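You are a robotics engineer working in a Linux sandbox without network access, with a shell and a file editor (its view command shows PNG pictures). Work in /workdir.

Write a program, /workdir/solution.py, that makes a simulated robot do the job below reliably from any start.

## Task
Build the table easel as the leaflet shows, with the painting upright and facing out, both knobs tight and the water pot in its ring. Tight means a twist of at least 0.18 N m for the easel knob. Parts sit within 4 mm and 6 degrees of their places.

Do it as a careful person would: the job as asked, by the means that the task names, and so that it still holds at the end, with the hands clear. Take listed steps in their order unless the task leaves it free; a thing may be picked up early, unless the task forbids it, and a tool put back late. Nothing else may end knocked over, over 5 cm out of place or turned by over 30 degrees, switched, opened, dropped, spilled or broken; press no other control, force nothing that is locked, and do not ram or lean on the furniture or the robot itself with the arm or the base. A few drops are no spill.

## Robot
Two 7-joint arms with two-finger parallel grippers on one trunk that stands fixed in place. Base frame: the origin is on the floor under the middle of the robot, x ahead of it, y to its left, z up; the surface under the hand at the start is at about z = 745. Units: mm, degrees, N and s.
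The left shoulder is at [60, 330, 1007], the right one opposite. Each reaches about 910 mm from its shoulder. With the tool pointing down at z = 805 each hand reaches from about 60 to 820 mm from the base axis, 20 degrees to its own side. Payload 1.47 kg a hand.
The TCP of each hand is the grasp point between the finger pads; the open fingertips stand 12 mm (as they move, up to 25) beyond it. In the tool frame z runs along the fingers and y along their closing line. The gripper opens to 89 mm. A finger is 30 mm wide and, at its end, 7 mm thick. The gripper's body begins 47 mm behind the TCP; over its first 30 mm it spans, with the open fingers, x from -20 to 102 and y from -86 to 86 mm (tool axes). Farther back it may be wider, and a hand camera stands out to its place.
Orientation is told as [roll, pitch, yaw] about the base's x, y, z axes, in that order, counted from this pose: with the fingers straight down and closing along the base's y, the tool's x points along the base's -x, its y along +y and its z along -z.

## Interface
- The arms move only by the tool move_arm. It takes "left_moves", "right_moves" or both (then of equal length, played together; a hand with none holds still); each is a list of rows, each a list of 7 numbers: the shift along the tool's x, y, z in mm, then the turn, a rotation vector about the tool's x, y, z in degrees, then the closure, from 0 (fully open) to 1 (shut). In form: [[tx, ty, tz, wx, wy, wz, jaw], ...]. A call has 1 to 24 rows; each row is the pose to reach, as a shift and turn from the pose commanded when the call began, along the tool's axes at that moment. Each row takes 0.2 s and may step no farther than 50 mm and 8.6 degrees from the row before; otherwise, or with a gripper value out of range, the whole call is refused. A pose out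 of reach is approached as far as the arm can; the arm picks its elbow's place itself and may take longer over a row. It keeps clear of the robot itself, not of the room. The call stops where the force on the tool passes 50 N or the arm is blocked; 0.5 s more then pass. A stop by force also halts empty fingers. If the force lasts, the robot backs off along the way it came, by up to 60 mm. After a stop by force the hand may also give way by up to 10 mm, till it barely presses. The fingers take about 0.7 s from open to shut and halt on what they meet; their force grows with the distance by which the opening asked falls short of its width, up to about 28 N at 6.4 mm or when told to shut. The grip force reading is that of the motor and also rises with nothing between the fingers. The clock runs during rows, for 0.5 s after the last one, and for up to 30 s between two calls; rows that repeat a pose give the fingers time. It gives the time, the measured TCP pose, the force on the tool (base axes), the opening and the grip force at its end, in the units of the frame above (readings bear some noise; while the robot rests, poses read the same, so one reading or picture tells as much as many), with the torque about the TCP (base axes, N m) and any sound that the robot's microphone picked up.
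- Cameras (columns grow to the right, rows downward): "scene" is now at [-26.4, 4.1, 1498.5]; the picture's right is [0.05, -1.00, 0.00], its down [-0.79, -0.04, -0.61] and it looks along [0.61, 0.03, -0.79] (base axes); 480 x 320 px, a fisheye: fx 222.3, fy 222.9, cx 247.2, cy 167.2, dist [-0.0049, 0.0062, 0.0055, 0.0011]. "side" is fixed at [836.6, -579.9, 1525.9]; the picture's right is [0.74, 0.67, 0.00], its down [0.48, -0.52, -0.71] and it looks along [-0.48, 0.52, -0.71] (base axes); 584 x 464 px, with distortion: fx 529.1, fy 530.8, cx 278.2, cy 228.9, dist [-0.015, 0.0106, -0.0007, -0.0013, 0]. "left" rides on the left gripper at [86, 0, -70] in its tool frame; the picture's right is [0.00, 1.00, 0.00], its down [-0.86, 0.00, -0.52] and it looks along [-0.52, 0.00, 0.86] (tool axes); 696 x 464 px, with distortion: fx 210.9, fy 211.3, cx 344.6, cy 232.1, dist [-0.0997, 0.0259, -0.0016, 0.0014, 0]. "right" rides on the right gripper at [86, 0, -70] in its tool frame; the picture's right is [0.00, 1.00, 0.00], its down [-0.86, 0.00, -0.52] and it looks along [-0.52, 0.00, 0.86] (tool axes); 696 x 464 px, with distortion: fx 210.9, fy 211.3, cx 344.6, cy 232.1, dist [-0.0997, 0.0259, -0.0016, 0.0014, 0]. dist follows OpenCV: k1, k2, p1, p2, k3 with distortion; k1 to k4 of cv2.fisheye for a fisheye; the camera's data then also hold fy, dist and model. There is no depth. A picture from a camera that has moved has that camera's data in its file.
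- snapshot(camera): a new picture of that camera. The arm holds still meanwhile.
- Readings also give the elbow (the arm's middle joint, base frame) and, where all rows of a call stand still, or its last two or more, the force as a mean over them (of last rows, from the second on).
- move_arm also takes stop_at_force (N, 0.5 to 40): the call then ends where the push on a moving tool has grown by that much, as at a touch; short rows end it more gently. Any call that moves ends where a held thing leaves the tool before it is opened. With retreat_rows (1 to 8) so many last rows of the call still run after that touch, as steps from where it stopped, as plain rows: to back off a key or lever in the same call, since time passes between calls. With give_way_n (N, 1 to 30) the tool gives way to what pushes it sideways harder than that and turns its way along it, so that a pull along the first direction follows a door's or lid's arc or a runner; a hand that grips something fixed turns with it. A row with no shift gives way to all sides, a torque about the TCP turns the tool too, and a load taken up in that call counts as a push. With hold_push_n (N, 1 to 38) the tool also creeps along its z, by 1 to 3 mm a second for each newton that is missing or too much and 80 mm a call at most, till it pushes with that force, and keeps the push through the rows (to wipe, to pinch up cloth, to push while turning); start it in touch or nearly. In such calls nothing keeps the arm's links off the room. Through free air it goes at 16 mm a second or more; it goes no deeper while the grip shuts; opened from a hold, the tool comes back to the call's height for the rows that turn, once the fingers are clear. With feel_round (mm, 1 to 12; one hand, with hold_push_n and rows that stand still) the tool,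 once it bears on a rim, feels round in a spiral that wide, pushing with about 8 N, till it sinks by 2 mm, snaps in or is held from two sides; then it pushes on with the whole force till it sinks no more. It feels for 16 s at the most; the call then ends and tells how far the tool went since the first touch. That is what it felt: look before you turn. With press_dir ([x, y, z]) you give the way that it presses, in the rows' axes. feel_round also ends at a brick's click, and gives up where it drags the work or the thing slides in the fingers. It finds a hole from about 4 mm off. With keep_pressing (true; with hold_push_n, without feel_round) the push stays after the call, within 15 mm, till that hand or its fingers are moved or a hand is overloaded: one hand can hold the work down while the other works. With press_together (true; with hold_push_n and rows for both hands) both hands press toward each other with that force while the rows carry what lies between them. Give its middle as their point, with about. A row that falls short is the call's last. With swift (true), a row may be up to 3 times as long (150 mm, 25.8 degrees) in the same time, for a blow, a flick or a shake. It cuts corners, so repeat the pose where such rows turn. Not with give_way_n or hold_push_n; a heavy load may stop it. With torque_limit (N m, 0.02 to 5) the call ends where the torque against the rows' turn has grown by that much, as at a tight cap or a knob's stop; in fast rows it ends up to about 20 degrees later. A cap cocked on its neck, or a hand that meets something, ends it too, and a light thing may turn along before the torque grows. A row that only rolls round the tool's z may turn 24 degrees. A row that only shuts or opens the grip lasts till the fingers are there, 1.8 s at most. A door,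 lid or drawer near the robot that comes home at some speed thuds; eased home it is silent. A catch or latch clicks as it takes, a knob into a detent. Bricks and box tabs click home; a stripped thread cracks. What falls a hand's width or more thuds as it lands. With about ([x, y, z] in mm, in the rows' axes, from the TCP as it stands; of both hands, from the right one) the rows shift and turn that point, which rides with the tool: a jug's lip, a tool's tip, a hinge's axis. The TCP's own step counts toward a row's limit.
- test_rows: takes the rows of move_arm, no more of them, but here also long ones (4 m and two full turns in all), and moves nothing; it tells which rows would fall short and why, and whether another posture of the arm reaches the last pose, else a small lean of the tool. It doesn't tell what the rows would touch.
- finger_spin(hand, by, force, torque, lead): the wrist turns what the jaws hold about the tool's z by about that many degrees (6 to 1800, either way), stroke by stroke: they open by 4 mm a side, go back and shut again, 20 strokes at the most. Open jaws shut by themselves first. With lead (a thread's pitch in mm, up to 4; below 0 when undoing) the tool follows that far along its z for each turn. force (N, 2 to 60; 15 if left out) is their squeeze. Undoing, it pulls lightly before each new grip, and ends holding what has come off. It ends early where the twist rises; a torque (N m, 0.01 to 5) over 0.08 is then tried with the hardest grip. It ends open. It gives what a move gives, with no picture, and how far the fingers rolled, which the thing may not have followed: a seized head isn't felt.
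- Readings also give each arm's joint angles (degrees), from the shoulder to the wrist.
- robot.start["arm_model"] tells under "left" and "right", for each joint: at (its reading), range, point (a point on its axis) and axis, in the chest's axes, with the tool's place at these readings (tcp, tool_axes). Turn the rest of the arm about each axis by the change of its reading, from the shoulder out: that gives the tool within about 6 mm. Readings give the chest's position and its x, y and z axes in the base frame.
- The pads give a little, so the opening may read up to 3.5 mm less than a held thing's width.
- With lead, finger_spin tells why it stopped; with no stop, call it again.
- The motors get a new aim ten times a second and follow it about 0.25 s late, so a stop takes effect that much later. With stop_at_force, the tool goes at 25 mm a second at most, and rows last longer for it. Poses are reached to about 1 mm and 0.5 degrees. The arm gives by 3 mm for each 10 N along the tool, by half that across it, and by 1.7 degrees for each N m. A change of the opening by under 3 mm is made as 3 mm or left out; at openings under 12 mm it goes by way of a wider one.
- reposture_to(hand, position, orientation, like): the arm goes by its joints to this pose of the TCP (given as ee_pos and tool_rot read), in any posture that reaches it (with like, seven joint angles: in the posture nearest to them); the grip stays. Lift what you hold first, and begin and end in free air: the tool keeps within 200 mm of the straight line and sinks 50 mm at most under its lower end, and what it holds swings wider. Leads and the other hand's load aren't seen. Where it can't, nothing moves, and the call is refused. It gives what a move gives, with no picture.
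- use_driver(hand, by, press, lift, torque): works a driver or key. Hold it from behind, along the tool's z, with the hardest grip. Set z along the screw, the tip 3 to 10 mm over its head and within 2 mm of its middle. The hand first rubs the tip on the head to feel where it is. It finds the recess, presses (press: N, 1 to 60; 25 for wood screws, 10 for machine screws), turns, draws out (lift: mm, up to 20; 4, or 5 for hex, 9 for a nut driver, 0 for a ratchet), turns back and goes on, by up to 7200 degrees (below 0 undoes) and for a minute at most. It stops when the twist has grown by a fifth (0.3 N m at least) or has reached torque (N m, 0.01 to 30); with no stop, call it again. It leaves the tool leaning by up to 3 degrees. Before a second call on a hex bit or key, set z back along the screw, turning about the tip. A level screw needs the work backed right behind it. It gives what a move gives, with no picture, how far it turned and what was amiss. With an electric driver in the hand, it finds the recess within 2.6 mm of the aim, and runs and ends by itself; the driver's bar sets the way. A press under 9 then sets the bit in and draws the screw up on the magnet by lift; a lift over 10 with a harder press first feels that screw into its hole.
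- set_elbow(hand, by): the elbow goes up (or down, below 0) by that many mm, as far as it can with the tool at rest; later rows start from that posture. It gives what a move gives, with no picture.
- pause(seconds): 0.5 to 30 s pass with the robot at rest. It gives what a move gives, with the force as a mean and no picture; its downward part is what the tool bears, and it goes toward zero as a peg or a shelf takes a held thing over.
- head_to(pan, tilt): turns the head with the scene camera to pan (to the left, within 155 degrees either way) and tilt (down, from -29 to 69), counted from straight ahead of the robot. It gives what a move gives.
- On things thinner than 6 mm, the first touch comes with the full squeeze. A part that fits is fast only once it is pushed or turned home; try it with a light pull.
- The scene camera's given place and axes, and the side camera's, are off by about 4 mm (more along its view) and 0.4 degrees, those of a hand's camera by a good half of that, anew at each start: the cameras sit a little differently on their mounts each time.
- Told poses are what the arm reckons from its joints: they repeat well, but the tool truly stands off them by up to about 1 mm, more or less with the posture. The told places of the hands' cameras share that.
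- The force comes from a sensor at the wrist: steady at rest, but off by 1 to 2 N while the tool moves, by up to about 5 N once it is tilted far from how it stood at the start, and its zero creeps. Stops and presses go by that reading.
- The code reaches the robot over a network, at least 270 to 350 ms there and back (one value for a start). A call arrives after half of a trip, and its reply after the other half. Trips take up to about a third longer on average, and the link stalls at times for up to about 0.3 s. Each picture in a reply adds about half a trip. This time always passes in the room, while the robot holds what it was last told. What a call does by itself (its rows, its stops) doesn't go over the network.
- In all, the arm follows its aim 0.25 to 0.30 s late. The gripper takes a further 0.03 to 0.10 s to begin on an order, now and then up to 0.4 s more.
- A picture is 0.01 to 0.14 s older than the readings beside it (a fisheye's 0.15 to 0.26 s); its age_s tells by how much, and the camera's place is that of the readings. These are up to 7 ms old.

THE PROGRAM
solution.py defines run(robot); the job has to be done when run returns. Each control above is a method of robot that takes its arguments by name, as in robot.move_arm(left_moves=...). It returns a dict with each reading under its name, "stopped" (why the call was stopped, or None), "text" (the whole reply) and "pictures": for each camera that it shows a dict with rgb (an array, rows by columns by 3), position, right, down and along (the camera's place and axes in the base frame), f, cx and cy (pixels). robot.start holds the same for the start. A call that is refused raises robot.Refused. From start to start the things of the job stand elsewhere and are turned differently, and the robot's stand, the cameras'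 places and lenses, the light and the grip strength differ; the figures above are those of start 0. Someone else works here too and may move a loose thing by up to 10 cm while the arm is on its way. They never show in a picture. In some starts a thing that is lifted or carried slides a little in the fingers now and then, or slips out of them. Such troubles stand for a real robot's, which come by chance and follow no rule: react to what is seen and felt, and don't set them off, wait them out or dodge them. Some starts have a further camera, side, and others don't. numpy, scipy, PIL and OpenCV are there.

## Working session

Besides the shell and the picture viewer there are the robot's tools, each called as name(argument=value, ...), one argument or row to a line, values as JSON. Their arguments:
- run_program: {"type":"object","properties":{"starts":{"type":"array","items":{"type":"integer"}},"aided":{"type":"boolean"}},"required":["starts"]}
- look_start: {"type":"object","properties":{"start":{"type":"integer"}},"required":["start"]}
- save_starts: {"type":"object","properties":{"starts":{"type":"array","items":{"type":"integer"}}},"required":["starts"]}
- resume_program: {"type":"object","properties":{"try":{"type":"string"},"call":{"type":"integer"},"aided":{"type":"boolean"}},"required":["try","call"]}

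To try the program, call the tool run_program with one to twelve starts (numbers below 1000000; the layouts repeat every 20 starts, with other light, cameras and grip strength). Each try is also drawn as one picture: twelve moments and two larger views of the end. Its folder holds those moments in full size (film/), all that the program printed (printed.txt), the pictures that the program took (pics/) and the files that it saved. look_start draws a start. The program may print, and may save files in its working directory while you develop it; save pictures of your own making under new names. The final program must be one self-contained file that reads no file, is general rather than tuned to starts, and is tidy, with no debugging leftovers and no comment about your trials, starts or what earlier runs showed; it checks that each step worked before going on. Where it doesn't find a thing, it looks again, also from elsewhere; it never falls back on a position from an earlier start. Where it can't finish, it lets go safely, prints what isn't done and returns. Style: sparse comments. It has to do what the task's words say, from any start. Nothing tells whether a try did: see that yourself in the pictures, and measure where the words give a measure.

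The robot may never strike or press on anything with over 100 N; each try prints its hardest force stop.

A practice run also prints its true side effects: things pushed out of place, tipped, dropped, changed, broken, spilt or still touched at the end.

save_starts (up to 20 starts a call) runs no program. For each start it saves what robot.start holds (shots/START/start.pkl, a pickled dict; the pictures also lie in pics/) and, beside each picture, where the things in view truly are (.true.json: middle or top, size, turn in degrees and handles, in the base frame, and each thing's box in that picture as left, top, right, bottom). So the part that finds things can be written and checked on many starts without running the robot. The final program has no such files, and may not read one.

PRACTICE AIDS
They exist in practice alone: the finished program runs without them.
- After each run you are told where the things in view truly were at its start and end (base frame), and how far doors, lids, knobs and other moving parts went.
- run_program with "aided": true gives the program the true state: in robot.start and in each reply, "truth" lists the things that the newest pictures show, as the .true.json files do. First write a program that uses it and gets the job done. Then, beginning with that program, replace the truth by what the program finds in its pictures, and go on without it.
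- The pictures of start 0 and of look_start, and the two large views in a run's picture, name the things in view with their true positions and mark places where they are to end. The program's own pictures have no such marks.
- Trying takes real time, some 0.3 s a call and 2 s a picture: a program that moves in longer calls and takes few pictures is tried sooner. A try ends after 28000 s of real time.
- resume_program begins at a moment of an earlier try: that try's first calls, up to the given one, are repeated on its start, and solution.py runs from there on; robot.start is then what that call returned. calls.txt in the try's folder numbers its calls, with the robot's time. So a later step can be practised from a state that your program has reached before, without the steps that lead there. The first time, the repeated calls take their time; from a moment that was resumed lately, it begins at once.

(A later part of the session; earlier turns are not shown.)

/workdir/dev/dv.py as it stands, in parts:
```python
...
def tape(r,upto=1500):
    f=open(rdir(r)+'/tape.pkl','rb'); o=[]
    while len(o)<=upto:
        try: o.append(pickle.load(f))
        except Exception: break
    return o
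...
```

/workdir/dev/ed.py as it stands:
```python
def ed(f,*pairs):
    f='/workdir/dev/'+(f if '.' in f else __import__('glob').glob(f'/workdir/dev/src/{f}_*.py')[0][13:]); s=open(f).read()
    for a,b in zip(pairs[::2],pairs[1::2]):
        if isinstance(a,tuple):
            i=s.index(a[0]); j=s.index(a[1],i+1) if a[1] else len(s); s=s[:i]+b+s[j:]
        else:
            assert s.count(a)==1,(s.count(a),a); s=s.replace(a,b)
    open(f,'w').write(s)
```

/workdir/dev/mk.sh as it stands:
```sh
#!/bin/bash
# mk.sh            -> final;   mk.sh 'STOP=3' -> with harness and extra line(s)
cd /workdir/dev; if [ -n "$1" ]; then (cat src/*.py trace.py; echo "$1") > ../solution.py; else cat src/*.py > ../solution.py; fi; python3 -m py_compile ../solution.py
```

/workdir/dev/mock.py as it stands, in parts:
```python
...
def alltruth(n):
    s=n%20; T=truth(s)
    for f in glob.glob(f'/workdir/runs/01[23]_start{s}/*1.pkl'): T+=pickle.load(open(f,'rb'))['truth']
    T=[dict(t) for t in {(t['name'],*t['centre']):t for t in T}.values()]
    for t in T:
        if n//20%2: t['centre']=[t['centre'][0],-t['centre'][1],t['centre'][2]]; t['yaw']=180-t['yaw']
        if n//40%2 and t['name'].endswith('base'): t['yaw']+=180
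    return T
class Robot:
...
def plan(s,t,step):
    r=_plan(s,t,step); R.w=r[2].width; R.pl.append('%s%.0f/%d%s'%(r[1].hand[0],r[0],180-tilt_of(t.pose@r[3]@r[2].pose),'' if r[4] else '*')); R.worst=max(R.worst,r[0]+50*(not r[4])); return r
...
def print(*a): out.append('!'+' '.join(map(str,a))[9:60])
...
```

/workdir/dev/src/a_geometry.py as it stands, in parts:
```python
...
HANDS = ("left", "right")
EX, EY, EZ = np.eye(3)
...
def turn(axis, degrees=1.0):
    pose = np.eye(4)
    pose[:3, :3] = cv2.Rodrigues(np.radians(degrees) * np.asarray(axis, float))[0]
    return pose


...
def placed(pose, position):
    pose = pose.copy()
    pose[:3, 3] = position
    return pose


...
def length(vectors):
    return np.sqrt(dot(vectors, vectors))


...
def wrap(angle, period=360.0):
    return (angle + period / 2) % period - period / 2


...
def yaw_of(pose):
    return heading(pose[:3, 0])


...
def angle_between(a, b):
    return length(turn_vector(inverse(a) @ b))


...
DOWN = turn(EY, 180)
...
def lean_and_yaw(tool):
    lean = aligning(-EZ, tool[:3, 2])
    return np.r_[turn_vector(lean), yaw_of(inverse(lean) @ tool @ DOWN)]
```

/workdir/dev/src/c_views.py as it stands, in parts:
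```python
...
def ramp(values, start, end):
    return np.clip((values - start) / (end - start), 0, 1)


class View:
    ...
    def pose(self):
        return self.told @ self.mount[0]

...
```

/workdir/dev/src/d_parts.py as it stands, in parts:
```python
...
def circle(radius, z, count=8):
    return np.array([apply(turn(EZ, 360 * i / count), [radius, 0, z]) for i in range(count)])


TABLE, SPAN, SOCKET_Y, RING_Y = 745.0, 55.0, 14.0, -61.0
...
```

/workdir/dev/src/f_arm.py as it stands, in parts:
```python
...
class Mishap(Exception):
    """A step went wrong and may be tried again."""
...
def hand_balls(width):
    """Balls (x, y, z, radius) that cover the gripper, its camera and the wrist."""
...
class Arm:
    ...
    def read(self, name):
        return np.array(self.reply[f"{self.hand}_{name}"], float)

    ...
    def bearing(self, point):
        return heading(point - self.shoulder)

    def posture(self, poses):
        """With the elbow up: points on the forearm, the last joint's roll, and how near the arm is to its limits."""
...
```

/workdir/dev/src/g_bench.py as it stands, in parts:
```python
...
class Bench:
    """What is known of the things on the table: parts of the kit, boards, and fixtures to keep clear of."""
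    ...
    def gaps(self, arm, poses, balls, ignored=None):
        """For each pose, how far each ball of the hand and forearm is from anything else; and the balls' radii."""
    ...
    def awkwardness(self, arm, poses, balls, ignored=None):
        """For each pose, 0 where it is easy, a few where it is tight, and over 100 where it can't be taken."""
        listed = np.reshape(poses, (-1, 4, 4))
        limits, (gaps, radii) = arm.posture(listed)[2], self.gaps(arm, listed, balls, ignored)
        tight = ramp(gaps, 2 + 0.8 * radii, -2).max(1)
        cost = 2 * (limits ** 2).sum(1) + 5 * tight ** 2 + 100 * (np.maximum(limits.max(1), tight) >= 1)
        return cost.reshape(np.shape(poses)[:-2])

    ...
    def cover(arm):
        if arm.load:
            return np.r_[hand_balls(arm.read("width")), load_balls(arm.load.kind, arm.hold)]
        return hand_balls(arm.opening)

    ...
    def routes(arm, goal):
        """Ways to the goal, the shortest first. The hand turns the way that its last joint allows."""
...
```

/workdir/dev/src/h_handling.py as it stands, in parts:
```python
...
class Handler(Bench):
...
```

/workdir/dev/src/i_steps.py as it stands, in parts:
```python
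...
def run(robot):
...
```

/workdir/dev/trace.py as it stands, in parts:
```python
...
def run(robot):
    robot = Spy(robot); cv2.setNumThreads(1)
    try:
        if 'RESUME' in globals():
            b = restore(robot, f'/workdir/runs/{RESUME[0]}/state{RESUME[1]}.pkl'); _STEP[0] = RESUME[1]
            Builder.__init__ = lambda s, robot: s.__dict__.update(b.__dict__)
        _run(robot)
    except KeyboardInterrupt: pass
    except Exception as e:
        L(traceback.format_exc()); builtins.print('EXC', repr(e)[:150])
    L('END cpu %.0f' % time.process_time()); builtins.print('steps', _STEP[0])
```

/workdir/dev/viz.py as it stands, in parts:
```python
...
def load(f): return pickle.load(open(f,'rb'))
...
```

```bash
cd /workdir/dev; sed -i "s/t\['yaw'\]=180-t\['yaw'\]/t['yaw']=180-t.get('yaw',0)/" mock.py; cat > mock2.py <<'E'
import sys; n=int(sys.argv[1]); __name__='x'; exec(open('/workdir/dev/mock.py').read()); pr=builtins.print
def who(b,arm,pose,balls,ign=None):
    o=[]; P,B,F=b.parts,b.boards,b.fixtures
    for t in [None]+P+B+F:
        b.parts,b.boards,b.fixtures=([t] if t else []),[],[]
        g=b.gaps(arm,pose[None],balls,ign)[0][0]; o.append((round(g.min()),getattr(t.kind,'name',str(t.kind.bounds[1])) if t else '-',int(g.argmin())))
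    b.parts,b.boards,b.fixtures=P,B,F; return sorted(o)[:2],(100*arm.posture(pose[None])[2][0]).astype(int)
_r=Bench.route
def route(b,arm,goal):
    try: return _r(b,arm,goal)
    except Mishap:
        bl=b.cover(arm); pr('ROUTE',arm.hand,arm.load and arm.load.kind.name,arm.aim[:3,3],lean_and_yaw(arm.aim),who(b,arm,arm.aim,bl),'->',goal[:3,3],lean_and_yaw(goal),who(b,arm,goal,bl))
        c=[(b.gaps(arm,p,bl)[0].min(1),p) for p in b.routes(arm,goal) if arm.posture(p)[2][:,:2].max()<1]; pr(len(c))
        if c: g,p=max(c,key=lambda c:c[0].min()); pr(g,p[g.argmin()][:3,3],who(b,arm,p[g.argmin()],bl))
        sys.exit()
Bench.route=route
_f=Handler.fetch
def fetch(b,t,step,v):
    c,arm,g,al,_=b.plan(t,step)
    if c>=100:
        pr('PICK',t.kind.name,t.middle,[(getattr(u.kind,'name',''),u.middle,round(yaw_of(u.pose))) for u in b.parts if hasattr(u.kind,'middle') and length(u.middle-t.middle)<130])
        for al in t.kind.alike[::max(1,t.kind.fold//8)]: pr(lean_and_yaw(t.pose@al@g.pose)[3].round(),who(b,arm,t.pose@al@g.pose,hand_balls(g.opening),t))
        sys.exit()
    _f(b,t,step,v)
Handler.fetch=fetch
R=Robot(n); R.w=0; out=[]; run(R)
E
for n in 0 6; do python3 mock2.py $n & done; wait; for n in 15 19; do python3 mock2.py $n & done; wait
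```

```text
ROUTE left knob [ 297. -283.  827.] [0. 0. 0. 2.] ([(36, 'board', 45), (44, '-', 41)], array([0, 0, 0, 0, 0])) -> [ 485.   17. 1046.] [ 0.  0.  0. 32.] ([(31, 'head rail', 41), (33, 'upright', 47)], array([0, 0, 0, 0, 3]))
1
[38. 39. 50. 50. 50. 50. 29.  8.  8. -3. 12. 31.] [ 453.  -33. 1010.] ([(-3, 'head rail', 45), (3, 'upright', 17)], array([0, 0, 0, 0, 0]))
ROUTE right None [453. 121. 872.] [-25.   2.   0. -94.] ([(50, '-', 0), (50, '[ 80. 115.  75.]', 0)], array([67,  0,  0,  0,  0])) -> [ 250. -530. 1060.] [  0.   0.   0. 180.] ([(50, '-', 0), (50, '[ 80. 115.  75.]', 0)], array([0, 0, 0, 0, 0]))
1
[ 50.  34.  -1. -12. -20. -28. -15.  -8.   8.  34.  50.  50.  50.  50.  50.  50.  50.  50.  50.  50.  50.  50.] [398. -57. 924.] ([(-28, 'knob', 32), (-19, 'head rail', 32)], array([0, 0, 0, 0, 0]))
PICK knob [ 274. -372.  757.] [('knob', array([ 274., -372.,  757.]), -73)]
-73.0 ([(7, '-', 0), (7, '[ 80. 115.  75.]', 0)], array([  0, 100,  30,   0,  16]))
-28.0 ([(7, '-', 0), (7, '[ 80. 115.  75.]', 0)], array([  0, 100,  30,   0, 100]))
17.0 ([(7, '-', 0), (7, '[ 80. 115.  75.]', 0)], array([  0, 100,  30,   0,  83]))
62.0 ([(7, '-', 0), (7, '[ 80. 115.  75.]', 0)], array([  0, 100,  30,   0,   0]))
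107.0 ([(7, '-', 0), (7, '[ 80. 115.  75.]', 0)], array([  0, 100,  30,   0,   0]))
152.0 ([(7, '-', 0), (7, '[ 80. 115.  75.]', 0)], array([  0, 100,  30,   0,   0]))
-163.0 ([(7, '-', 0), (7, '[ 80. 115.  75.]', 0)], array([  0, 100,  30,   0,   0]))
-118.0 ([(7, '-', 0), (7, '[ 80. 115.  75.]', 0)], array([  0, 100,  30,   0,   0]))
ROUTE right None [554. -32. 872.] [  7.  24.   0. 163.] ([(31, 'clamp bar', 35), (33, 'painting', 17)], array([9, 0, 0, 0, 0])) -> [ 468.   -6. 1042.] [  7.  24.   0. 163.] ([(24, 'knob', 3), (24, 'knob', 20)], array([1, 0, 0, 0, 0]))
1
[14. -5.  3. -9. -4. 24.] [497. -14. 986.] ([(-9, 'knob', 4), (-9, 'knob', 21)], array([0, 0, 0, 0, 0]))
```

```bash
cd /workdir/dev; sed -i 's/; pr(len(c))/; pr(len(c),len(list(b.routes(arm,goal))),[(100*arm.posture(p)[2].max(0)[:2]).round() for p in list(b.routes(arm,goal))[:4]])/' mock2.py; python3 mock2.py 0 | sed -n 2p; sed -n '/def routes/,/def route(/p' src/g_bench.py | head -30
```

```text
1 53 [array([15.,  0.]), array([100.,   0.]), array([100.,   0.]), array([100.,   0.])]
    def routes(arm, goal):
        """Ways to the goal, the shortest first. The hand turns the way that its last joint allows."""
        start, end = arm.aim[:3, 3], goal[:3, 3]
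        first = lean_and_yaw(arm.aim)
        change = lean_and_yaw(goal) - first
        spin = arm.roll - arm.posture(goal[None])[1][0] + arm.bearing(end) - arm.bearing(start)
        change[3] = spin + wrap(change[3] - spin)
        low = max(start[2], end[2])
        heights = [low] + [z for z in TABLE + np.arange(120, 420, 35) if z > low + 10]
        middle = (start + end)[:2] / 2
        vias = [middle] + [middle + offset for radius in (90, 190) for offset in circle(radius, 0, 6)[:, :2]]
        ways = [np.array([start, start, (start + end) / 2, end, end])]
        ways += [np.array([start, [*start[:2], z], [*via, z], [*end[:2], z], end]) for z in heights for via in vias]
        for corners in sorted(ways, key=lambda way: length(np.diff(way, axis=0)).sum()):
            stages, steps = np.c_[corners, [0, 0, 0.5, 1, 1]], []
            for a, b in zip(stages, stages[1:]):
                count = int(np.ceil(max(length((b - a)[:3]) / 35, (b - a)[3] * length(change) / 7) - 0.01))
                steps += list(np.linspace(a, b, count + 1)[1:])
            yield np.array([placed(turn((first + share * change)[:3]) @ turn(EZ, first[3] + share * change[3]) @ DOWN,
                                   point) for *point, share in steps[:-1] + [stages[-1]]])

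    def route(self, arm, goal):
```

```bash
cd /workdir/dev; cat > p1.py <<'E'
from ed import ed
ed('f','ramp(span, 250, 150)','ramp(span, 230, 100)')
ed('g',('        """Ways to the goal','    def route(self'), '''        """Ways to the goal, plain ones ahead of winding ones. The hand turns the way that its last joint allows."""
        start, end = (np.r_[pose[:3, 3], lean_and_yaw(pose)] for pose in (arm.aim, goal))
        spin = arm.roll - arm.posture(goal[None])[1][0] + arm.bearing(end[:3]) - arm.bearing(start[:3])
        end[6] = start[6] + spin + wrap(end[6] - start[6] - spin)
        straight, low = np.array([start, start, (start + end) / 2, end, end]), max(start[2], end[2])
        heights = [low] + [z for z in TABLE + np.arange(120, 420, 35) if z > low + 10]
        plain = [straight]
        for z, detour in itertools.product(heights, np.r_[np.zeros((1, 3)), circle(90, 0, 6), circle(190, 0, 6)]):
            plain.append(straight.copy())
            plain[-1][1:4, 2] = z
            plain[-1][2, :3] += detour
        chance, winding = np.random.default_rng(0), np.tile(straight, (300, 1, 1))
        winding[:, 1:4, :2] += chance.normal(0, [[45], [130], [45]], (300, 3, 2))
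        winding[:, 1:4, 2] += chance.uniform(0, 200, (300, 3))
        winding[:, 1:4, 3:6] *= chance.uniform(-0.5, 1, (300, 3, 1))
        for corners in sorted(plain, key=lambda way: length(np.diff(way[:, :3], axis=0)).sum()) + list(winding):
            steps = []
            for a, b in zip(corners, corners[1:]):
                count = int(np.ceil(max(length((b - a)[:3]) / 35, length((b - a)[3:]) / 6.5) - 0.01))
                steps += list(np.linspace(a, b, count + 1)[1:])
            yield np.array([placed(turn(step[3:6]) @ turn(EZ, step[6]) @ DOWN, step[:3]) for step in steps[:-1] + [end]])

''')
ed('d','''        self.kind, self.pose, self.merit, self.seat = kind, pose, merit, None
''','''        self.kind, self.pose, self.merit, self.seat, self.failed_grasps = kind, pose, merit, None, []
''')
ed('h','''        return self.awkwardness(arm, ways, hand_balls(grasp.opening), thing).max(1) + 4 * lean
''','''        failures = np.array([sum(angle_between(tool, other) < 20 for other in thing.failed_grasps) for tool in tools])
        return self.awkwardness(arm, ways, hand_balls(grasp.opening), thing).max(1) + 4 * lean + 2 * failures
''','''            raise Mishap(f"the fingers missed''','''            thing.failed_grasps.append(tool)
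            raise Mishap(f"the fingers missed''')
E
python3 p1.py; ./mk.sh 'STOP=99'; (timeout 560 python3 mock.py '[0,6,15,19]+list(range(40,56))' > m1.txt 2>&1 &  timeout 560 python3 mock.py 'range(60,80)' > m2.txt 2>&1; wait); tail -n 22 m1.txt m2.txt | cut -c1-230
```

```text
==> m1.txt <==
42 kn:r0/0*,r0/0
43 kn:r0/0*,r0/0
47 !there is no free way for the left hand. !as there is no free way for the left hand. Not in p
50 kn:l1/0*,r0/0

==> m2.txt <==
62 kn:l0/0*,l0/0
63 kn:l0/0*,l0/0
70 kn:r1/0*,l0/0
76 kn:l0/15*,r0/0
```

```bash
cd /workdir/dev; sed -i "s/L('END cpu %.0f' % time.process_time())/L('END cpu %.0f' % time.process_time(), __import__('resource').getrusage(0).ru_maxrss \/\/ 1000, 'MB')/" trace.py; ./mk.sh 'STOP=99'
timeout 200 python3 mock2.py 47
```

```text
ROUTE left water pot [ 444. -207.  844.] [  1. -25.   0.   2.] ([(45, 'board', 41), (50, '-', 0)], array([0, 0, 0, 0, 0])) -> [618. -10. 842.] [ -17.   18.    0. -137.] ([(15, 'ledge', 17), (17, 'clamp bar', 35)], array([59,  0,  0,  0,  0]))
155 431 [array([59.,  0.]), array([60.,  0.]), array([60.,  0.]), array([60.,  0.])]
[50. 50. 50. 50. 50. 50. 50. 50. 44. 31. 20. 10.  2. -2. -3. -4. -5. -3. -1. -1.  3.  3.  3.  0. -3. -4. -5. -3. -0.  2.  5.  7. 10. 13. 11. 10.  9.  8.  8. 13. 15. 15.] [ 582. -130.  935.] ([(-5, 'knob', 35), (5, 'head rail', 15)], array([23,  0,  0,  0,  0]))
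```

run_program(
  starts=[20,22,23,25,27,31,36,39],
  aided=true,
)

```text
start 20: the program ran to its end; ended at 951 s after 511 calls; force stops 0; side effects: none; picture: runs/016_start20/film.png
truly, at the start (base frame, mm): easel base middle [444.0, -14.0, 759.0], turned 176.0 degrees; easel upright middle [525.0, 290.0, 872.0], turned -90.0 degrees; riser block middle [524.0, 339.0, 764.0], turned -116.0 degrees; easel upright middle [525.0, 220.0, 872.0], turned -90.0 degrees; riser block middle [500.0, 145.0, 764.0], turned -39.0 degrees; canvas ledge middle [408.0, 277.0, 765.0], turned -180.0 degrees; flower painting middle [520.0, -260.0, 813.0], turned -90.0 degrees; clamp bar middle [403.0, -378.0, 767.0], turned 86.0 degrees; head rail middle [290.0, 221.0, 766.0], turned -90.0 degrees; blue water pot middle [367.0, -207.0, 771.0], turned 101.0 degrees; easel knob middle [489.0, -377.0, 765.0], turned -10.0 degrees; easel knob middle [272.0, -422.0, 757.0], turned -166.0 degrees; easel parts board middle [410.0, 221.0, 761.0], turned -90.0 degrees; easel fittings board middle [410.0, -260.0, 758.0], turned -90.0 degrees; easel leaflet middle [706.0, -83.0, 878.0], turned -82.0 degrees
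truly, at the end (base frame, mm): easel base middle [444.0, -14.0, 759.0], turned 175.0 degrees; easel upright middle [498.0, -32.0, 870.0], turned -6.0 degrees; riser block middle [498.0, -32.0, 784.0], turned 85.0 degrees; easel upright middle [389.0, -23.0, 870.0], turned -5.0 degrees; riser block middle [389.0, -23.0, 784.0], turned 85.0 degrees; canvas ledge middle [444.0, -17.0, 807.0], turned 175.0 degrees; flower painting middle [448.0, -5.0, 867.0], turned 175.0 degrees; clamp bar middle [444.0, -14.0, 937.0], turned 175.0 degrees; head rail middle [444.0, -28.0, 972.0], turned 176.0 degrees; blue water pot middle [429.0, 96.0, 769.0], turned -66.0 degrees; easel knob middle [389.0, -24.0, 989.0], turned -4.0 degrees; easel knob middle [498.0, -33.0, 989.0], turned -172.0 degrees; easel parts board middle [402.0, 222.0, 761.0], turned -89.0 degrees; easel leaflet middle [706.0, -83.0, 878.0], turned -82.0 degrees; easel fittings board middle [410.0, -260.0, 758.0], turned -90.0 degrees
124 the fingers missed the riser.
135 the fingers missed the riser.
468 the right hand is held up on its way.
487 the right hand is held up on its way.
489 the right hand is held up on its way.
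491 the right hand is held up on its way.
493 the right hand is held up on its way.
495 the right hand is held up on its way.
497 the right hand is held up on its way.
499 the right hand is held up on its way.
501 the right hand is held up on its way.
503 the right hand is held up on its way.
503 Stopped, as the right hand is held up on its way. Not in place: water pot.
steps 11

start 22: the program ran to its end; ended at 713 s after 401 calls; force stops 0; side effects: none; picture: runs/016_start22/film.png
truly, at the start (base frame, mm): easel base middle [456.0, -10.0, 759.0], turned 82.0 degrees; easel upright middle [575.0, 290.0, 872.0], turned -90.0 degrees; riser block middle [482.0, 300.0, 764.0], turned 89.0 degrees; easel upright middle [575.0, 220.0, 872.0], turned -90.0 degrees; riser block middle [485.0, 209.0, 764.0], turned 16.0 degrees; canvas ledge middle [422.0, 220.0, 765.0], turned -90.0 degrees; flower painting middle [570.0, -260.0, 813.0], turned -90.0 degrees; clamp bar middle [425.0, -333.0, 767.0], turned -90.0 degrees; head rail middle [340.0, 220.0, 766.0], turned -90.0 degrees; blue water pot middle [322.0, -204.0, 771.0], turned 132.0 degrees; easel knob middle [489.0, -417.0, 757.0], turned 159.0 degrees; easel knob middle [329.0, -427.0, 757.0], turned 77.0 degrees; easel fittings board middle [460.0, -260.0, 758.0], turned -90.0 degrees; easel parts board middle [460.0, 220.0, 761.0], turned -90.0 degrees
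truly, at the end (base frame, mm): easel base middle [456.0, -10.0, 759.0], turned 82.0 degrees; easel upright middle [449.0, 46.0, 870.0], turned -98.0 degrees; riser block middle [450.0, 46.0, 784.0], turned -8.0 degrees; easel upright middle [434.0, -63.0, 870.0], turned -98.0 degrees; riser block middle [435.0, -63.0, 784.0], turned -98.0 degrees; canvas ledge middle [452.0, -10.0, 807.0], turned 82.0 degrees; flower painting middle [464.0, -11.0, 867.0], turned 82.0 degrees; clamp bar middle [454.0, -12.0, 937.0], turned 82.0 degrees; head rail middle [439.0, -8.0, 972.0], turned -98.0 degrees; blue water pot middle [322.0, -204.0, 771.0], turned 132.0 degrees; easel knob middle [432.0, -64.0, 995.0], turned 11.0 degrees; easel knob middle [329.0, -427.0, 757.0], turned 77.0 degrees
399 Stopped, as the knob does not get tight. Not in place: water pot, knob, knob.
steps 9

start 23: the program ran to its end; ended at 784 s after 420 calls; force stops 0; side effects: none; picture: runs/016_start23/film.png
truly, at the start (base frame, mm): easel base middle [531.0, 23.0, 759.0], turned -99.0 degrees; easel upright middle [621.0, 335.0, 872.0], turned -95.0 degrees; riser block middle [505.0, 409.0, 761.0], turned 23.0 degrees; easel upright middle [616.0, 265.0, 872.0], turned -95.0 degrees; riser block middle [571.0, 262.0, 764.0], turned -163.0 degrees; canvas ledge middle [463.0, 278.0, 765.0], turned -95.0 degrees; flower painting middle [626.0, -206.0, 813.0], turned -90.0 degrees; clamp bar middle [537.0, -206.0, 773.0], turned -90.0 degrees; head rail middle [381.0, 285.0, 766.0], turned -95.0 degrees; blue water pot middle [459.0, -199.0, 771.0], turned -96.0 degrees; easel knob middle [704.0, -255.0, 757.0], turned 155.0 degrees; easel knob middle [387.0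, -256.0, 765.0], turned -109.0 degrees; easel fittings board middle [516.0, -206.0, 758.0], turned -90.0 degrees; easel parts board middle [501.0, 275.0, 761.0], turned -95.0 degrees
truly, at the end (base frame, mm): easel base middle [531.0, 23.0, 759.0], turned -99.0 degrees; easel upright middle [555.0, 75.0, 870.0], turned 81.0 degrees; riser block middle [553.0, 75.0, 784.0], turned 171.0 degrees; easel upright middle [537.0, -34.0, 870.0], turned -100.0 degrees; canvas ledge middle [535.0, 22.0, 807.0], turned -99.0 degrees; flower painting middle [522.0, 23.0, 867.0], turned -99.0 degrees; clamp bar middle [533.0, 22.0, 937.0], turned -100.0 degrees; head rail middle [546.0, 21.0, 972.0], turned 80.0 degrees; blue water pot middle [459.0, -199.0, 771.0], turned -96.0 degrees; easel knob middle [453.0, -126.0, 765.0], turned 116.0 degrees; easel knob middle [536.0, -34.0, 989.0], turned 58.0 degrees; easel fittings board middle [516.0, -206.0, 758.0], turned -90.0 degrees; easel leaflet middle [813.0, 37.0, 878.0], turned -86.0 degrees; easel parts board middle [501.0, 275.0, 761.0], turned -95.0 degrees
389 the left hand is held up on its way.
393 the left hand is held up on its way.
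397 the left hand is held up on its way.
401 the left hand is held up on its way.
405 the left hand is held up on its way.
409 the left hand is held up on its way.
413 the left hand is held up on its way.
417 the left hand is held up on its way.
417 Stopped, as the left hand is held up on its way. Not in place: water pot, knob.
steps 10

start 25: the program ran to its end; ended at 429 s after 244 calls; force stops 0; side effects: none; picture: runs/016_start25/film.png
truly, at the start (base frame, mm): easel base middle [526.0, -74.0, 759.0], turned -96.0 degrees; easel upright middle [625.0, 240.0, 872.0], turned -90.0 degrees; riser block middle [599.0, 303.0, 761.0], turned -80.0 degrees; easel upright middle [625.0, 170.0, 872.0], turned -90.0 degrees; riser block middle [555.0, 150.0, 764.0], turned -90.0 degrees; canvas ledge middle [472.0, 170.0, 765.0], turned -90.0 degrees; flower painting middle [629.0, -305.0, 813.0], turned -90.0 degrees; clamp bar middle [540.0, -305.0, 773.0], turned -90.0 degrees; head rail middle [390.0, 170.0, 766.0], turned -90.0 degrees; blue water pot middle [475.0, -261.0, 771.0], turned 101.0 degrees; easel knob middle [336.0, -373.0, 757.0], turned 178.0 degrees; easel knob middle [560.0, -456.0, 757.0], turned -173.0 degrees; easel fittings board middle [519.0, -306.0, 758.0], turned -90.0 degrees; easel parts board middle [510.0, 170.0, 761.0], turned -90.0 degrees
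truly, at the end (base frame, mm): easel base middle [526.0, -74.0, 759.0], turned -96.0 degrees; easel upright middle [642.0, 14.0, 758.0], turned -90.0 degrees; riser block middle [599.0, 303.0, 761.0], turned -81.0 degrees; easel upright middle [535.0, -130.0, 870.0], turned -6.0 degrees; riser block middle [548.0, 174.0, 764.0], turned -38.0 degrees; canvas ledge middle [472.0, 170.0, 765.0], turned -90.0 degrees; flower painting middle [629.0, -305.0, 813.0], turned -90.0 degrees; clamp bar middle [540.0, -305.0, 773.0], turned -90.0 degrees; head rail middle [390.0, 170.0, 766.0], turned -90.0 degrees; blue water pot middle [475.0, -261.0, 771.0], turned 101.0 degrees; easel knob middle [336.0, -373.0, 757.0], turned 178.0 degrees; easel knob middle [560.0, -456.0, 757.0], turned -173.0 degrees
92 the upright does not go into its socket.
110 the upright does not go into its socket.
128 the upright does not go into its socket.
146 the upright does not go into its socket.
164 the upright does not go into its socket.
182 the upright does not go into its socket.
200 the upright does not go into its socket.
218 the upright does not go into its socket.
236 the upright does not go into its socket.
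236 Stopped, as the upright does not go into its socket. Not in place: upright, painting, ledge, clamp bar, head r
steps 2

start 27: the program ran to its end; ended at 1088 s after 559 calls; force stops 0; side effects: none; picture: runs/016_start27/film.png
truly, at the start (base frame, mm): easel base middle [556.0, -26.0, 759.0], turned -77.0 degrees; easel upright middle [675.0, 290.0, 872.0], turned -90.0 degrees; riser block middle [677.0, 386.0, 756.0], turned 33.0 degrees; easel upright middle [675.0, 220.0, 872.0], turned -90.0 degrees; riser block middle [683.0, 162.0, 764.0], turned 33.0 degrees; canvas ledge middle [544.0, 295.0, 765.0], turned -90.0 degrees; flower painting middle [670.0, -260.0, 813.0], turned -90.0 degrees; clamp bar middle [581.0, -260.0, 773.0], turned -90.0 degrees; head rail middle [440.0, 220.0, 766.0], turned -90.0 degrees; blue water pot middle [448.0, -207.0, 771.0], turned -148.0 degrees; easel knob middle [516.0, -321.0, 765.0], turned -117.0 degrees; easel knob middle [493.0, -422.0, 757.0], turned 52.0 degrees; easel parts board middle [560.0, 220.0, 761.0], turned -90.0 degrees; easel fittings board middle [560.0, -260.0, 758.0], turned -90.0 degrees
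truly, at the end (base frame, mm): easel base middle [555.0, -26.0, 759.0], turned -78.0 degrees; easel upright middle [558.0, 31.0, 870.0], turned -78.0 degrees; riser block middle [557.0, 31.0, 784.0], turned 12.0 degrees; easel upright middle [582.0, -76.0, 870.0], turned -78.0 degrees; riser block middle [580.0, -76.0, 784.0], turned 12.0 degrees; canvas ledge middle [559.0, -25.0, 807.0], turned -78.0 degrees; flower painting middle [547.0, -29.0, 867.0], turned -78.0 degrees; clamp bar middle [557.0, -25.0, 937.0], turned -78.0 degrees; head rail middle [571.0, -22.0, 972.0], turned 103.0 degrees; blue water pot middle [495.0, -39.0, 769.0], turned 24.0 degrees; easel knob middle [583.0, -75.0, 989.0], turned 86.0 degrees; easel knob middle [560.0, 31.0, 989.0], turned 12.0 degrees
355 the knob slipped out of the fingers.
361 the knob has moved.
369 the knob has moved.
376 the knob has moved.
382 the knob has moved.
386 the knob is no longer where it was.
557 The easel is built.
steps 11

start 31: the program ran to its end; ended at 935 s after 480 calls; force stops 0; side effects: none; picture: runs/016_start31/film.png
truly, at the start (base frame, mm): easel base middle [452.0, 68.0, 759.0], turned -86.0 degrees; easel upright middle [571.0, 403.0, 872.0], turned -89.0 degrees; riser block middle [463.0, 386.0, 764.0], turned 124.0 degrees; easel upright middle [572.0, 333.0, 872.0], turned -89.0 degrees; riser block middle [503.0, 312.0, 764.0], turned -89.0 degrees; canvas ledge middle [465.0, 470.0, 763.0], turned 13.0 degrees; flower painting middle [570.0, -160.0, 813.0], turned -90.0 degrees; clamp bar middle [465.0, -213.0, 772.0], turned 5.0 degrees; head rail middle [337.0, 327.0, 766.0], turned -89.0 degrees; blue water pot middle [408.0, -105.0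, 771.0], turned -95.0 degrees; easel knob middle [435.0, -316.0, 757.0], turned -41.0 degrees; easel knob middle [609.0, -235.0, 765.0], turned 128.0 degrees; easel fittings board middle [460.0, -160.0, 758.0], turned -90.0 degrees; easel parts board middle [457.0, 330.0, 761.0], turned -89.0 degrees; easel leaflet middle [761.0, 170.0, 878.0], turned -79.0 degrees
truly, at the end (base frame, mm): easel base middle [452.0, 68.0, 759.0], turned -86.0 degrees; easel upright middle [463.0, 124.0, 870.0], turned -87.0 degrees; riser block middle [462.0, 124.0, 784.0], turned 3.0 degrees; easel upright middle [470.0, 15.0, 870.0], turned -87.0 degrees; riser block middle [469.0, 14.0, 784.0], turned -86.0 degrees; canvas ledge middle [456.0, 69.0, 807.0], turned -86.0 degrees; flower painting middle [443.0, 66.0, 867.0], turned -86.0 degrees; clamp bar middle [453.0, 68.0, 937.0], turned -86.0 degrees; head rail middle [467.0, 69.0, 972.0], turned -85.0 degrees; blue water pot middle [391.0, 65.0, 769.0], turned 142.0 degrees; easel knob middle [463.0, 124.0, 989.0], turned 63.0 degrees; easel knob middle [470.0, 15.0, 989.0], turned -70.0 degrees; easel parts board middle [457.0, 330.0, 761.0], turned -89.0 degrees
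350 the fingers missed the knob.
478 The easel is built.
steps 11

start 36: the program ran to its end; ended at 969 s after 506 calls; force stops 0; side effects: none; picture: runs/016_start36/film.png
truly, at the start (base frame, mm): easel base middle [460.0, -89.0, 759.0], turned -92.0 degrees; easel upright middle [575.0, 240.0, 872.0], turned -90.0 degrees; riser block middle [528.0, 334.0, 756.0], turned 38.0 degrees; easel upright middle [575.0, 170.0, 872.0], turned -90.0 degrees; riser block middle [484.0, 108.0, 764.0], turned -5.0 degrees; canvas ledge middle [422.0, 170.0, 765.0], turned -90.0 degrees; flower painting middle [570.0, -310.0, 813.0], turned -90.0 degrees; clamp bar middle [481.0, -310.0, 773.0], turned -90.0 degrees; head rail middle [340.0, 170.0, 766.0], turned -90.0 degrees; blue water pot middle [326.0, -237.0, 771.0], turned 24.0 degrees; easel knob middle [644.0, -346.0, 757.0], turned -143.0 degrees; easel knob middle [460.0, -451.0, 759.0], turned -159.0 degrees; easel parts board middle [460.0, 170.0, 761.0], turned -90.0 degrees; easel leaflet middle [773.0, -57.0, 878.0], turned -87.0 degrees; easel fittings board middle [460.0, -310.0, 758.0], turned -90.0 degrees
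truly, at the end (base frame, mm): easel base middle [460.0, -89.0, 759.0], turned -92.0 degrees; easel upright middle [477.0, -34.0, 870.0], turned -93.0 degrees; riser block middle [476.0, -34.0, 784.0], turned -2.0 degrees; easel upright middle [472.0, -144.0, 870.0], turned -93.0 degrees; riser block middle [472.0, -144.0, 784.0], turned 86.0 degrees; canvas ledge middle [464.0, -89.0, 807.0], turned -92.0 degrees; flower painting middle [451.0, -87.0, 867.0], turned -93.0 degrees; clamp bar middle [461.0, -89.0, 937.0], turned -92.0 degrees; head rail middle [474.0, -88.0, 972.0], turned 88.0 degrees; blue water pot middle [399.0, -86.0, 769.0], turned -114.0 degrees; easel knob middle [473.0, -144.0, 989.0], turned -40.0 degrees; easel knob middle [478.0, -35.0, 989.0], turned -133.0 degrees; easel fittings board middle [460.0, -310.0, 758.0], turned -90.0 degrees
505 The easel is built.
steps 11

start 39: the program ran to its end; ended at 664 s after 398 calls; force stops 0; side effects: none; picture: runs/016_start39/film.png
truly, at the start (base frame, mm): easel base middle [407.0, 51.0, 759.0], turned 89.0 degrees; easel upright middle [525.0, 340.0, 872.0], turned -90.0 degrees; riser block middle [516.0, 431.0, 756.0], turned 101.0 degrees; easel upright middle [525.0, 270.0, 872.0], turned -90.0 degrees; riser block middle [527.0, 194.0, 764.0], turned 86.0 degrees; canvas ledge middle [363.0, 367.0, 765.0], turned 104.0 degrees; flower painting middle [520.0, -210.0, 813.0], turned -90.0 degrees; clamp bar middle [426.0, -274.0, 772.0], turned -98.0 degrees; head rail middle [290.0, 270.0, 766.0], turned -90.0 degrees; blue water pot middle [305.0, -161.0, 771.0], turned -68.0 degrees; easel knob middle [274.0, -372.0, 757.0], turned -73.0 degrees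; easel knob middle [581.0, -238.0, 757.0], turned -55.0 degrees; easel parts board middle [410.0, 270.0, 761.0], turned -90.0 degrees; easel fittings board middle [410.0, -210.0, 758.0], turned -90.0 degrees; easel leaflet middle [754.0, 91.0, 878.0], turned -83.0 degrees
truly, at the end (base frame, mm): easel base middle [405.0, 52.0, 759.0], turned 89.0 degrees; easel upright middle [392.0, 107.0, 870.0], turned -91.0 degrees; riser block middle [392.0, 107.0, 784.0], turned 87.0 degrees; easel upright middle [389.0, -3.0, 870.0], turned -91.0 degrees; riser block middle [389.0, -3.0, 784.0], turned 89.0 degrees; canvas ledge middle [401.0, 52.0, 807.0], turned 89.0 degrees; flower painting middle [414.0, 54.0, 867.0], turned 89.0 degrees; clamp bar middle [404.0, 52.0, 937.0], turned 89.0 degrees; head rail middle [390.0, 51.0, 972.0], turned -91.0 degrees; blue water pot middle [305.0, -161.0, 771.0], turned -68.0 degrees; easel knob middle [274.0, -372.0, 757.0], turned -73.0 degrees; easel knob middle [389.0, -3.0, 995.0], turned -116.0 degrees; yellow t-shirt middle [555.0, -536.0, 773.0], its own corners (two of the hem, then the upper outer ends) [[492.0, -518.0, 747.0], [521.0, -605.0, 747.0], [551.0, -632.0, 746.0], [511.0, -454.0, 746.0]], the middle of its top edge [655.0, -557.0, 747.0], 20% lying open; easel parts board middle [410.0, 270.0, 761.0], turned -90.0 degrees
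396 Stopped, as the knob does not get tight. Not in place: water pot, knob, knob.
steps 9
```

```bash
cd /workdir
grep -h END runs/016*/log.txt | tr '\n' ' '; echo; grep -H SLID runs/016*/log.txt | sed 's/runs.016_start//; s/.log.txt//; s/  */ /g' | cut -c1-130; ./lg 16_25 64 93 m | cut -c1-130
```

```text
[511 951s] END cpu 51 307 MB [401 712s] END cpu 38 309 MB [420 784s] END cpu 41 308 MB [244 429s] END cpu 19 307 MB [559 1088s] END cpu 61 306 MB [480 934s] END cpu 49 308 MB [506 969s] END cpu 46 307 MB [398 664s] END cpu 39 307 MB 
39:[126 240s] HELD SLID [ 0.1 0.1 -2.5][ 0.2 0. -0.4] 0.75/0.74 TRUE d[ 0. 0.5 -0.6] y89.0 t0
39:[178 330s] HELD SLID [ -0.6 -0.3 -11.9][-0. 0.4 0.1] 0.68/0.65 TRUE d[ 0.8 -1.1 -3.4] y88.0 t1
39:[204 377s] HELD SLID [ 0.1 -0.5 -7.2][-0.3 -0.6 0.3] 0.75/0.64 TRUE d[-0. 0.3 -2. ] y88.0 t0
39:[229 423s] HELD SLID [-0.4 -0.3 -0.2][-0.2 0.9 0.2] 0.82/0.71 TRUE d[ 1. -0. -0.9] y-92.0 t6
67 LOCATE [1.7 -6.1 7.3] upright [624.6 240.1 872.3] y89.8 t0.1 m0.55 TRUE d[-0.4 0.1 0.3] y-90 t0
67 PLAN 0 left g0 [-0.1 -0.1 0 89.8] True
71 l 11 {5} [624.3 240.5 958.5] [0.1 -0.2 89.8] w 41.6 
73 HELD 0.59/0.59 TRUE d[-0.7 0.6 0.2] y-90 t0
76 HELD 0.15/0.59 TRUE d[-3.5 -23.3 45.6] y-93 t12
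76 BASE True [0.2 -0.5 0][0 0 -0] 0.84 234 TRUE d[-0.6 -0.5 1.6] y-96 t0
78 l 10 {2} [527.4 0.7 995.2] [-6.6 6.7 83.6] w 5.7 TOUCH
80 l 4 {3} [544.5 -21.1 992.6] [-0.4 0.3 84] w 5.7 
83 l 10 {2} [529 -1.6 994.4] [-6.6 6.6 83.5] w 5.7 TOUCH
85 l 4 {3} [544.6 -20.3 992.1] [0.2 -0.1 84] w 5.7 TOUCH
88 l 10 {2} [528.1 -0.7 994.4] [-6.7 6.3 83.5] w 5.7 TOUCH
90 l 4 {3} [543.5 -20 993] [-0.2 0.2 84] w 5.7 TOUCH
92 !! Held up: the upright does not go into its socket.
```

```bash
cd /workdir; ./lg 16_20 112 146 m | cut -c1-150; ./lg 16_20 455 470 j| cut -c1-260; grep -m1 "^\[468" runs/016_start20/log.txt | cut -c100-;  ./lg 16_23 376 389 j | cut -c1-160;  grep -m1 "^\[389" runs/016_start23/log.txt | cut -c100-
```

```text
114 BASE True [-0.3 -0.2 0.1][0 0 -0] 0.85 377 TRUE d[1.3 -0.5 0.4] y176 t0
114 ACCEPT? [-0.1 -0.5 0.1] t0.2 merits 0.74 0.74 TRUE d[0.5 -0.7 0.5] y86 t0
114 DONE riser [389.4 -24.2 784.4] y175.6 t0 m0.80 TRUE d[0.4 -1.2 0.4] y86 t0
114 === STEP 3 riser [-55 14 28] cpu 20
114 PLAN 4.9 left g0 [0.7 0.6 0 -118.3] True
118 LOCATE [0.3 -0.2 1.3] riser [524.9 339.4 764.8] y64 t1 m0.72 TRUE d[0.9 0.4 0.8] y-116 t0
118 PLAN 4.5 left g0 [0.8 -0.6 0 -116] True
122 l 12 {5} [524.1 338.3 799.4] [0.5 1 -116] w 52.1 TOUCH
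124 !! Held up: the fingers missed the riser.
124 PLAN 4.6 left g0 [0.9 -0.8 0 64] True
129 LOCATE [0 -0.2 -0] riser [524.7 339.1 764.1] y-116.3 t0.3 m0.82 TRUE d[0.7 0.1 0.1] y-116 t0
129 PLAN 4.6 left g0 [-0.1 -0.2 0 63.7] True
133 l 12 {5} [524.7 339.1 798.8] [-0.4 0.4 63.8] w 52.1 TOUCH
135 !! Held up: the fingers missed the riser.
135 PLAN 5.7 left g1 [22 -11.4 0 63.8] True
139 LOCATE [0.1 -0.2 -0.3] riser [524.8 339 764.1] y63.3 t0.3 m0.82 TRUE d[0.8 0 0.1] y-116 t0
139 PLAN 5.8 left g1 [22.1 -11.4 0 63.3] True
143 l 12 {5} [523.2 335.7 787] [-0.8 -24.4 64.1] w 52.5 
145 HELD 0.31/0.31 TRUE d[-0.6 -2.3 0.4] y-116 t0
455 r 1 [497.7 -33.1 1008.1] [-0.1 0.3 -66] w 42 J [-65 104 -40] 
456 r 1 [497.7 -33.1 1008.1] [-0.1 0.3 -65.6] w 28 J [-65 104 -40] 
457 r 9 {T0.1} [497.6 -32.9 1007.7] [-0.1 0 144.3] w 28 J [-47 89 101] stopped in row 9 (right hand): the torque grew by the amount asked; the commanded pose is now the measured one
458 r 4 [497.7 -32.6 1007.7] [-0.1 0.1 140.3] w 28 J [-46 88 104] 
459 r 4 [497.5 -31.8 1007.7] [-0.1 0 134.9] w 28 J [-45 87 109] 
460 r 4 [497.7 -32.8 1007.6] [-0.2 0 130] w 27.6 J [-44 87 114] 
461 r 4 [497.6 -32.6 1007.6] [-0.2 0 124.9] w 27.6 J [-44 87 119] 
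462 r 4 [497.5 -32.3 1007.6] [-0.2 -0.1 120.2] w 27.6 J [-43 86 123] 
463 r 4 [497.6 -32.9 1007.6] [-0.2 -0.1 115.2] w 27.6 J [-42 85 127] 
464 r 1 [497.6 -32.7 1007.6] [-0.2 -0.1 114.6] w 40.2 J [-42 85 128] 
465 r 3 [498 -32.8 1042.3] [-0.2 -0.1 114.6] w 40.2 J [-40 89 126] 
467 r 4 [505.1 58.1 1042] [-0.2 -0.1 114.5] w 88.9 J [-56 101 134] 
468 r 2 [506.2 57.9 1042.3] [-0.2 -0.1 114.5] w 88.9 J [-56 101 134] 
468 !! Held up: the right hand is held up on its way.
468 PLAN 0 right g0 [0 0 0 175.3] True
469 r 10 [493.8 -81.4 1154.9] [-0.5 0.2 175.5] w 88.9 J [-55 117 68] 
.9 J [-56 101 134] 
376 r 8 [462.9 -131.7 783.8] [0.4 -31.7 150] w 34.8 J [32 69 25] 
377 r 1 [462.8 -131.7 783.9] [0.4 -31.7 150] w 28 J [32 69 25] 
378 r 16 [436.5 -117.6 780.3] [0.3 58.4 150.5] w 28 J [-75 43 153] 
379 r 1 [436.6 -117.3 780.3] [0.3 58.4 150.5] w 34.8 J [-75 43 153] 
380 r 16 [462.5 -132 785.7] [0 -31.6 150.3] w 34.8 J [30 68 26] 
381 r 1 [462.4 -132 785.9] [0 -31.5 150.3] w 28 J [30 68 26] 
382 r 16 [436.6 -117.2 780.1] [0.7 58.1 150.7] w 28 J [-77 46 153] 
383 r 1 [436.6 -117.4 780.1] [0.7 58.1 150.7] w 41.6 J [-77 46 153] 
384 r 3 [406.3 -100.3 821.9] [0.7 58.1 150.8] w 41.6 J [-72 54 147] 
384 PLAN 0.6 left g0 [0 0 0 75.4] True
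385 r 16 [247.4 -527.7 1061] [0.1 0.3 179.9] w 41.6 J [-47 124 20] 
386 l 20 [405.9 -112.9 930.8] [0.2 0.1 75.7] w 88.8 J [-69 96 -14] 
388 l 4 [440.4 -108.9 940.4] [-0.4 0.1 75.9] w 88.8 J [-57 87 -22] 
389 l 4 [448.3 -108.1 942.4] [-0.4 0.2 75.8] w 88.8 J [-59 88 -23] 
389 LOCATE [0 0 0] knob [452.9 -126.2 765.5] y150.4 t0 m0.78 TRUE d[-0.1 -0.2 0.5] y116 t0
389 !! Held up: the left hand is held up on its way.
389 PLAN 0.6 left g0 [0 0 0 75.4] True
 [-59  88 -23] 
```

```bash
cd /workdir/dev; cat > t11.py <<'E'
from dv import *
for r,i in (('16_20',467),('16_20',468),('16_23',388)):
    n,k,q=tape(r)[i]; h='left' if 'left_moves' in k else 'right'; print(np.array(k[h+'_moves'])[-1], q['stopped'], q[h+'_joint angles'], q[h+'_elbow']); print(q['text'][-330:] if i==467 else '')
for h in HANDS: print(tape(r)[0][2]['arm_model'][h]['range'])
for r,h in (('16_20','right'),('16_23','left'),('16_36','right')):
    print(r)
    for i,(n,k,q) in enumerate(tape(r)):
        if h+'_moves' in k and length(np.abs(q[h+'_ee_pos'])-[250,530,1060])<10: print(i,np.int32(q[h+'_joint angles']),np.int32(q[h+'_elbow']))
E
python3 t11.py
```

```text
[-96.24 -53.28   0.18   0.    -0.    -0.     0.  ] None [175.4, -54.8, -89.4, 70.2, -56.6, 101.6, 134.9] [301.9, -296.8, 1176.9]
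ach, approached as far as the arm can: row 4 (row 4: joint 1 at its end (1 is at the shoulder); short by 19.0 mm and 0.0 degrees)
right joints allow a turn about the tool's z of: [40.0, -310.0]
chest position: [-0.2, -0.1, 1007.0]
chest axes: [[1.0, 0.0001, 0.0], [-0.0001, 1.0, 0.0], [0.0, 0.0, 1.0]]
head pan, tilt: [14.8, 45.3]
[-16.35  -9.05  -0.07  -0.11   0.05   0.2    0.  ] None [175.6, -54.7, -89.5, 69.9, -56.6, 101.6, 134.7] [302.0, -295.8, 1176.9]

[-28.39 -98.87 -30.09   0.2   -0.1    0.33   0.  ] None [175.4, -57.4, -94.3, 88.2, -57.6, 87.0, -22.6] [313.1, 298.1, 1161.1]

[[-175.0, 175.0], [-116.0, 118.0], [-175.0, 175.0], [-3.0, 181.0], [-175.0, 175.0], [-95.0, 178.0], [-175.0, 175.0]]
[[-175.0, 175.0], [-116.0, 118.0], [-175.0, 175.0], [-3.0, 181.0], [-175.0, 175.0], [-95.0, 178.0], [-175.0, 175.0]]
16_20
4 [  1 -49 -30 134 -22  90 -19] [-132 -360 1231]
32 [  8 -52 -33 134 -26  93 -15] [-140 -390 1219]
237 [ 56 -86 -37 128 -48 125  20] [ -73 -589 1065]
16_23
2 [ -9 -45 -24 135 -17  88 -26] [-118  324 1246]
13 [  9 -53 -34 134 -26  93 -14] [-141  393 1216]
168 [ 46 -79 -39 130 -44 116  12] [-110  555 1101]
247 [ 69 -95 -32 126 -51 137  30] [ -16  617 1023]
16_36
4 [ -7 -46 -25 135 -18  88 -25] [-120 -329 1244]
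32 [-10 -45 -23 135 -16  87 -27] [-116 -319 1246]
115 [-47 -40   0 136   0  84 -47] [ -40 -219 1264]
215 [-38 -40  -5 136  -3  84 -42] [ -62 -239 1263]
374 [ 14 -56 -36 133 -29  95 -11] [-144 -417 1205]
506 [ 10 -53 -34 134 -27  94 -13] [-142 -396 1214]
```

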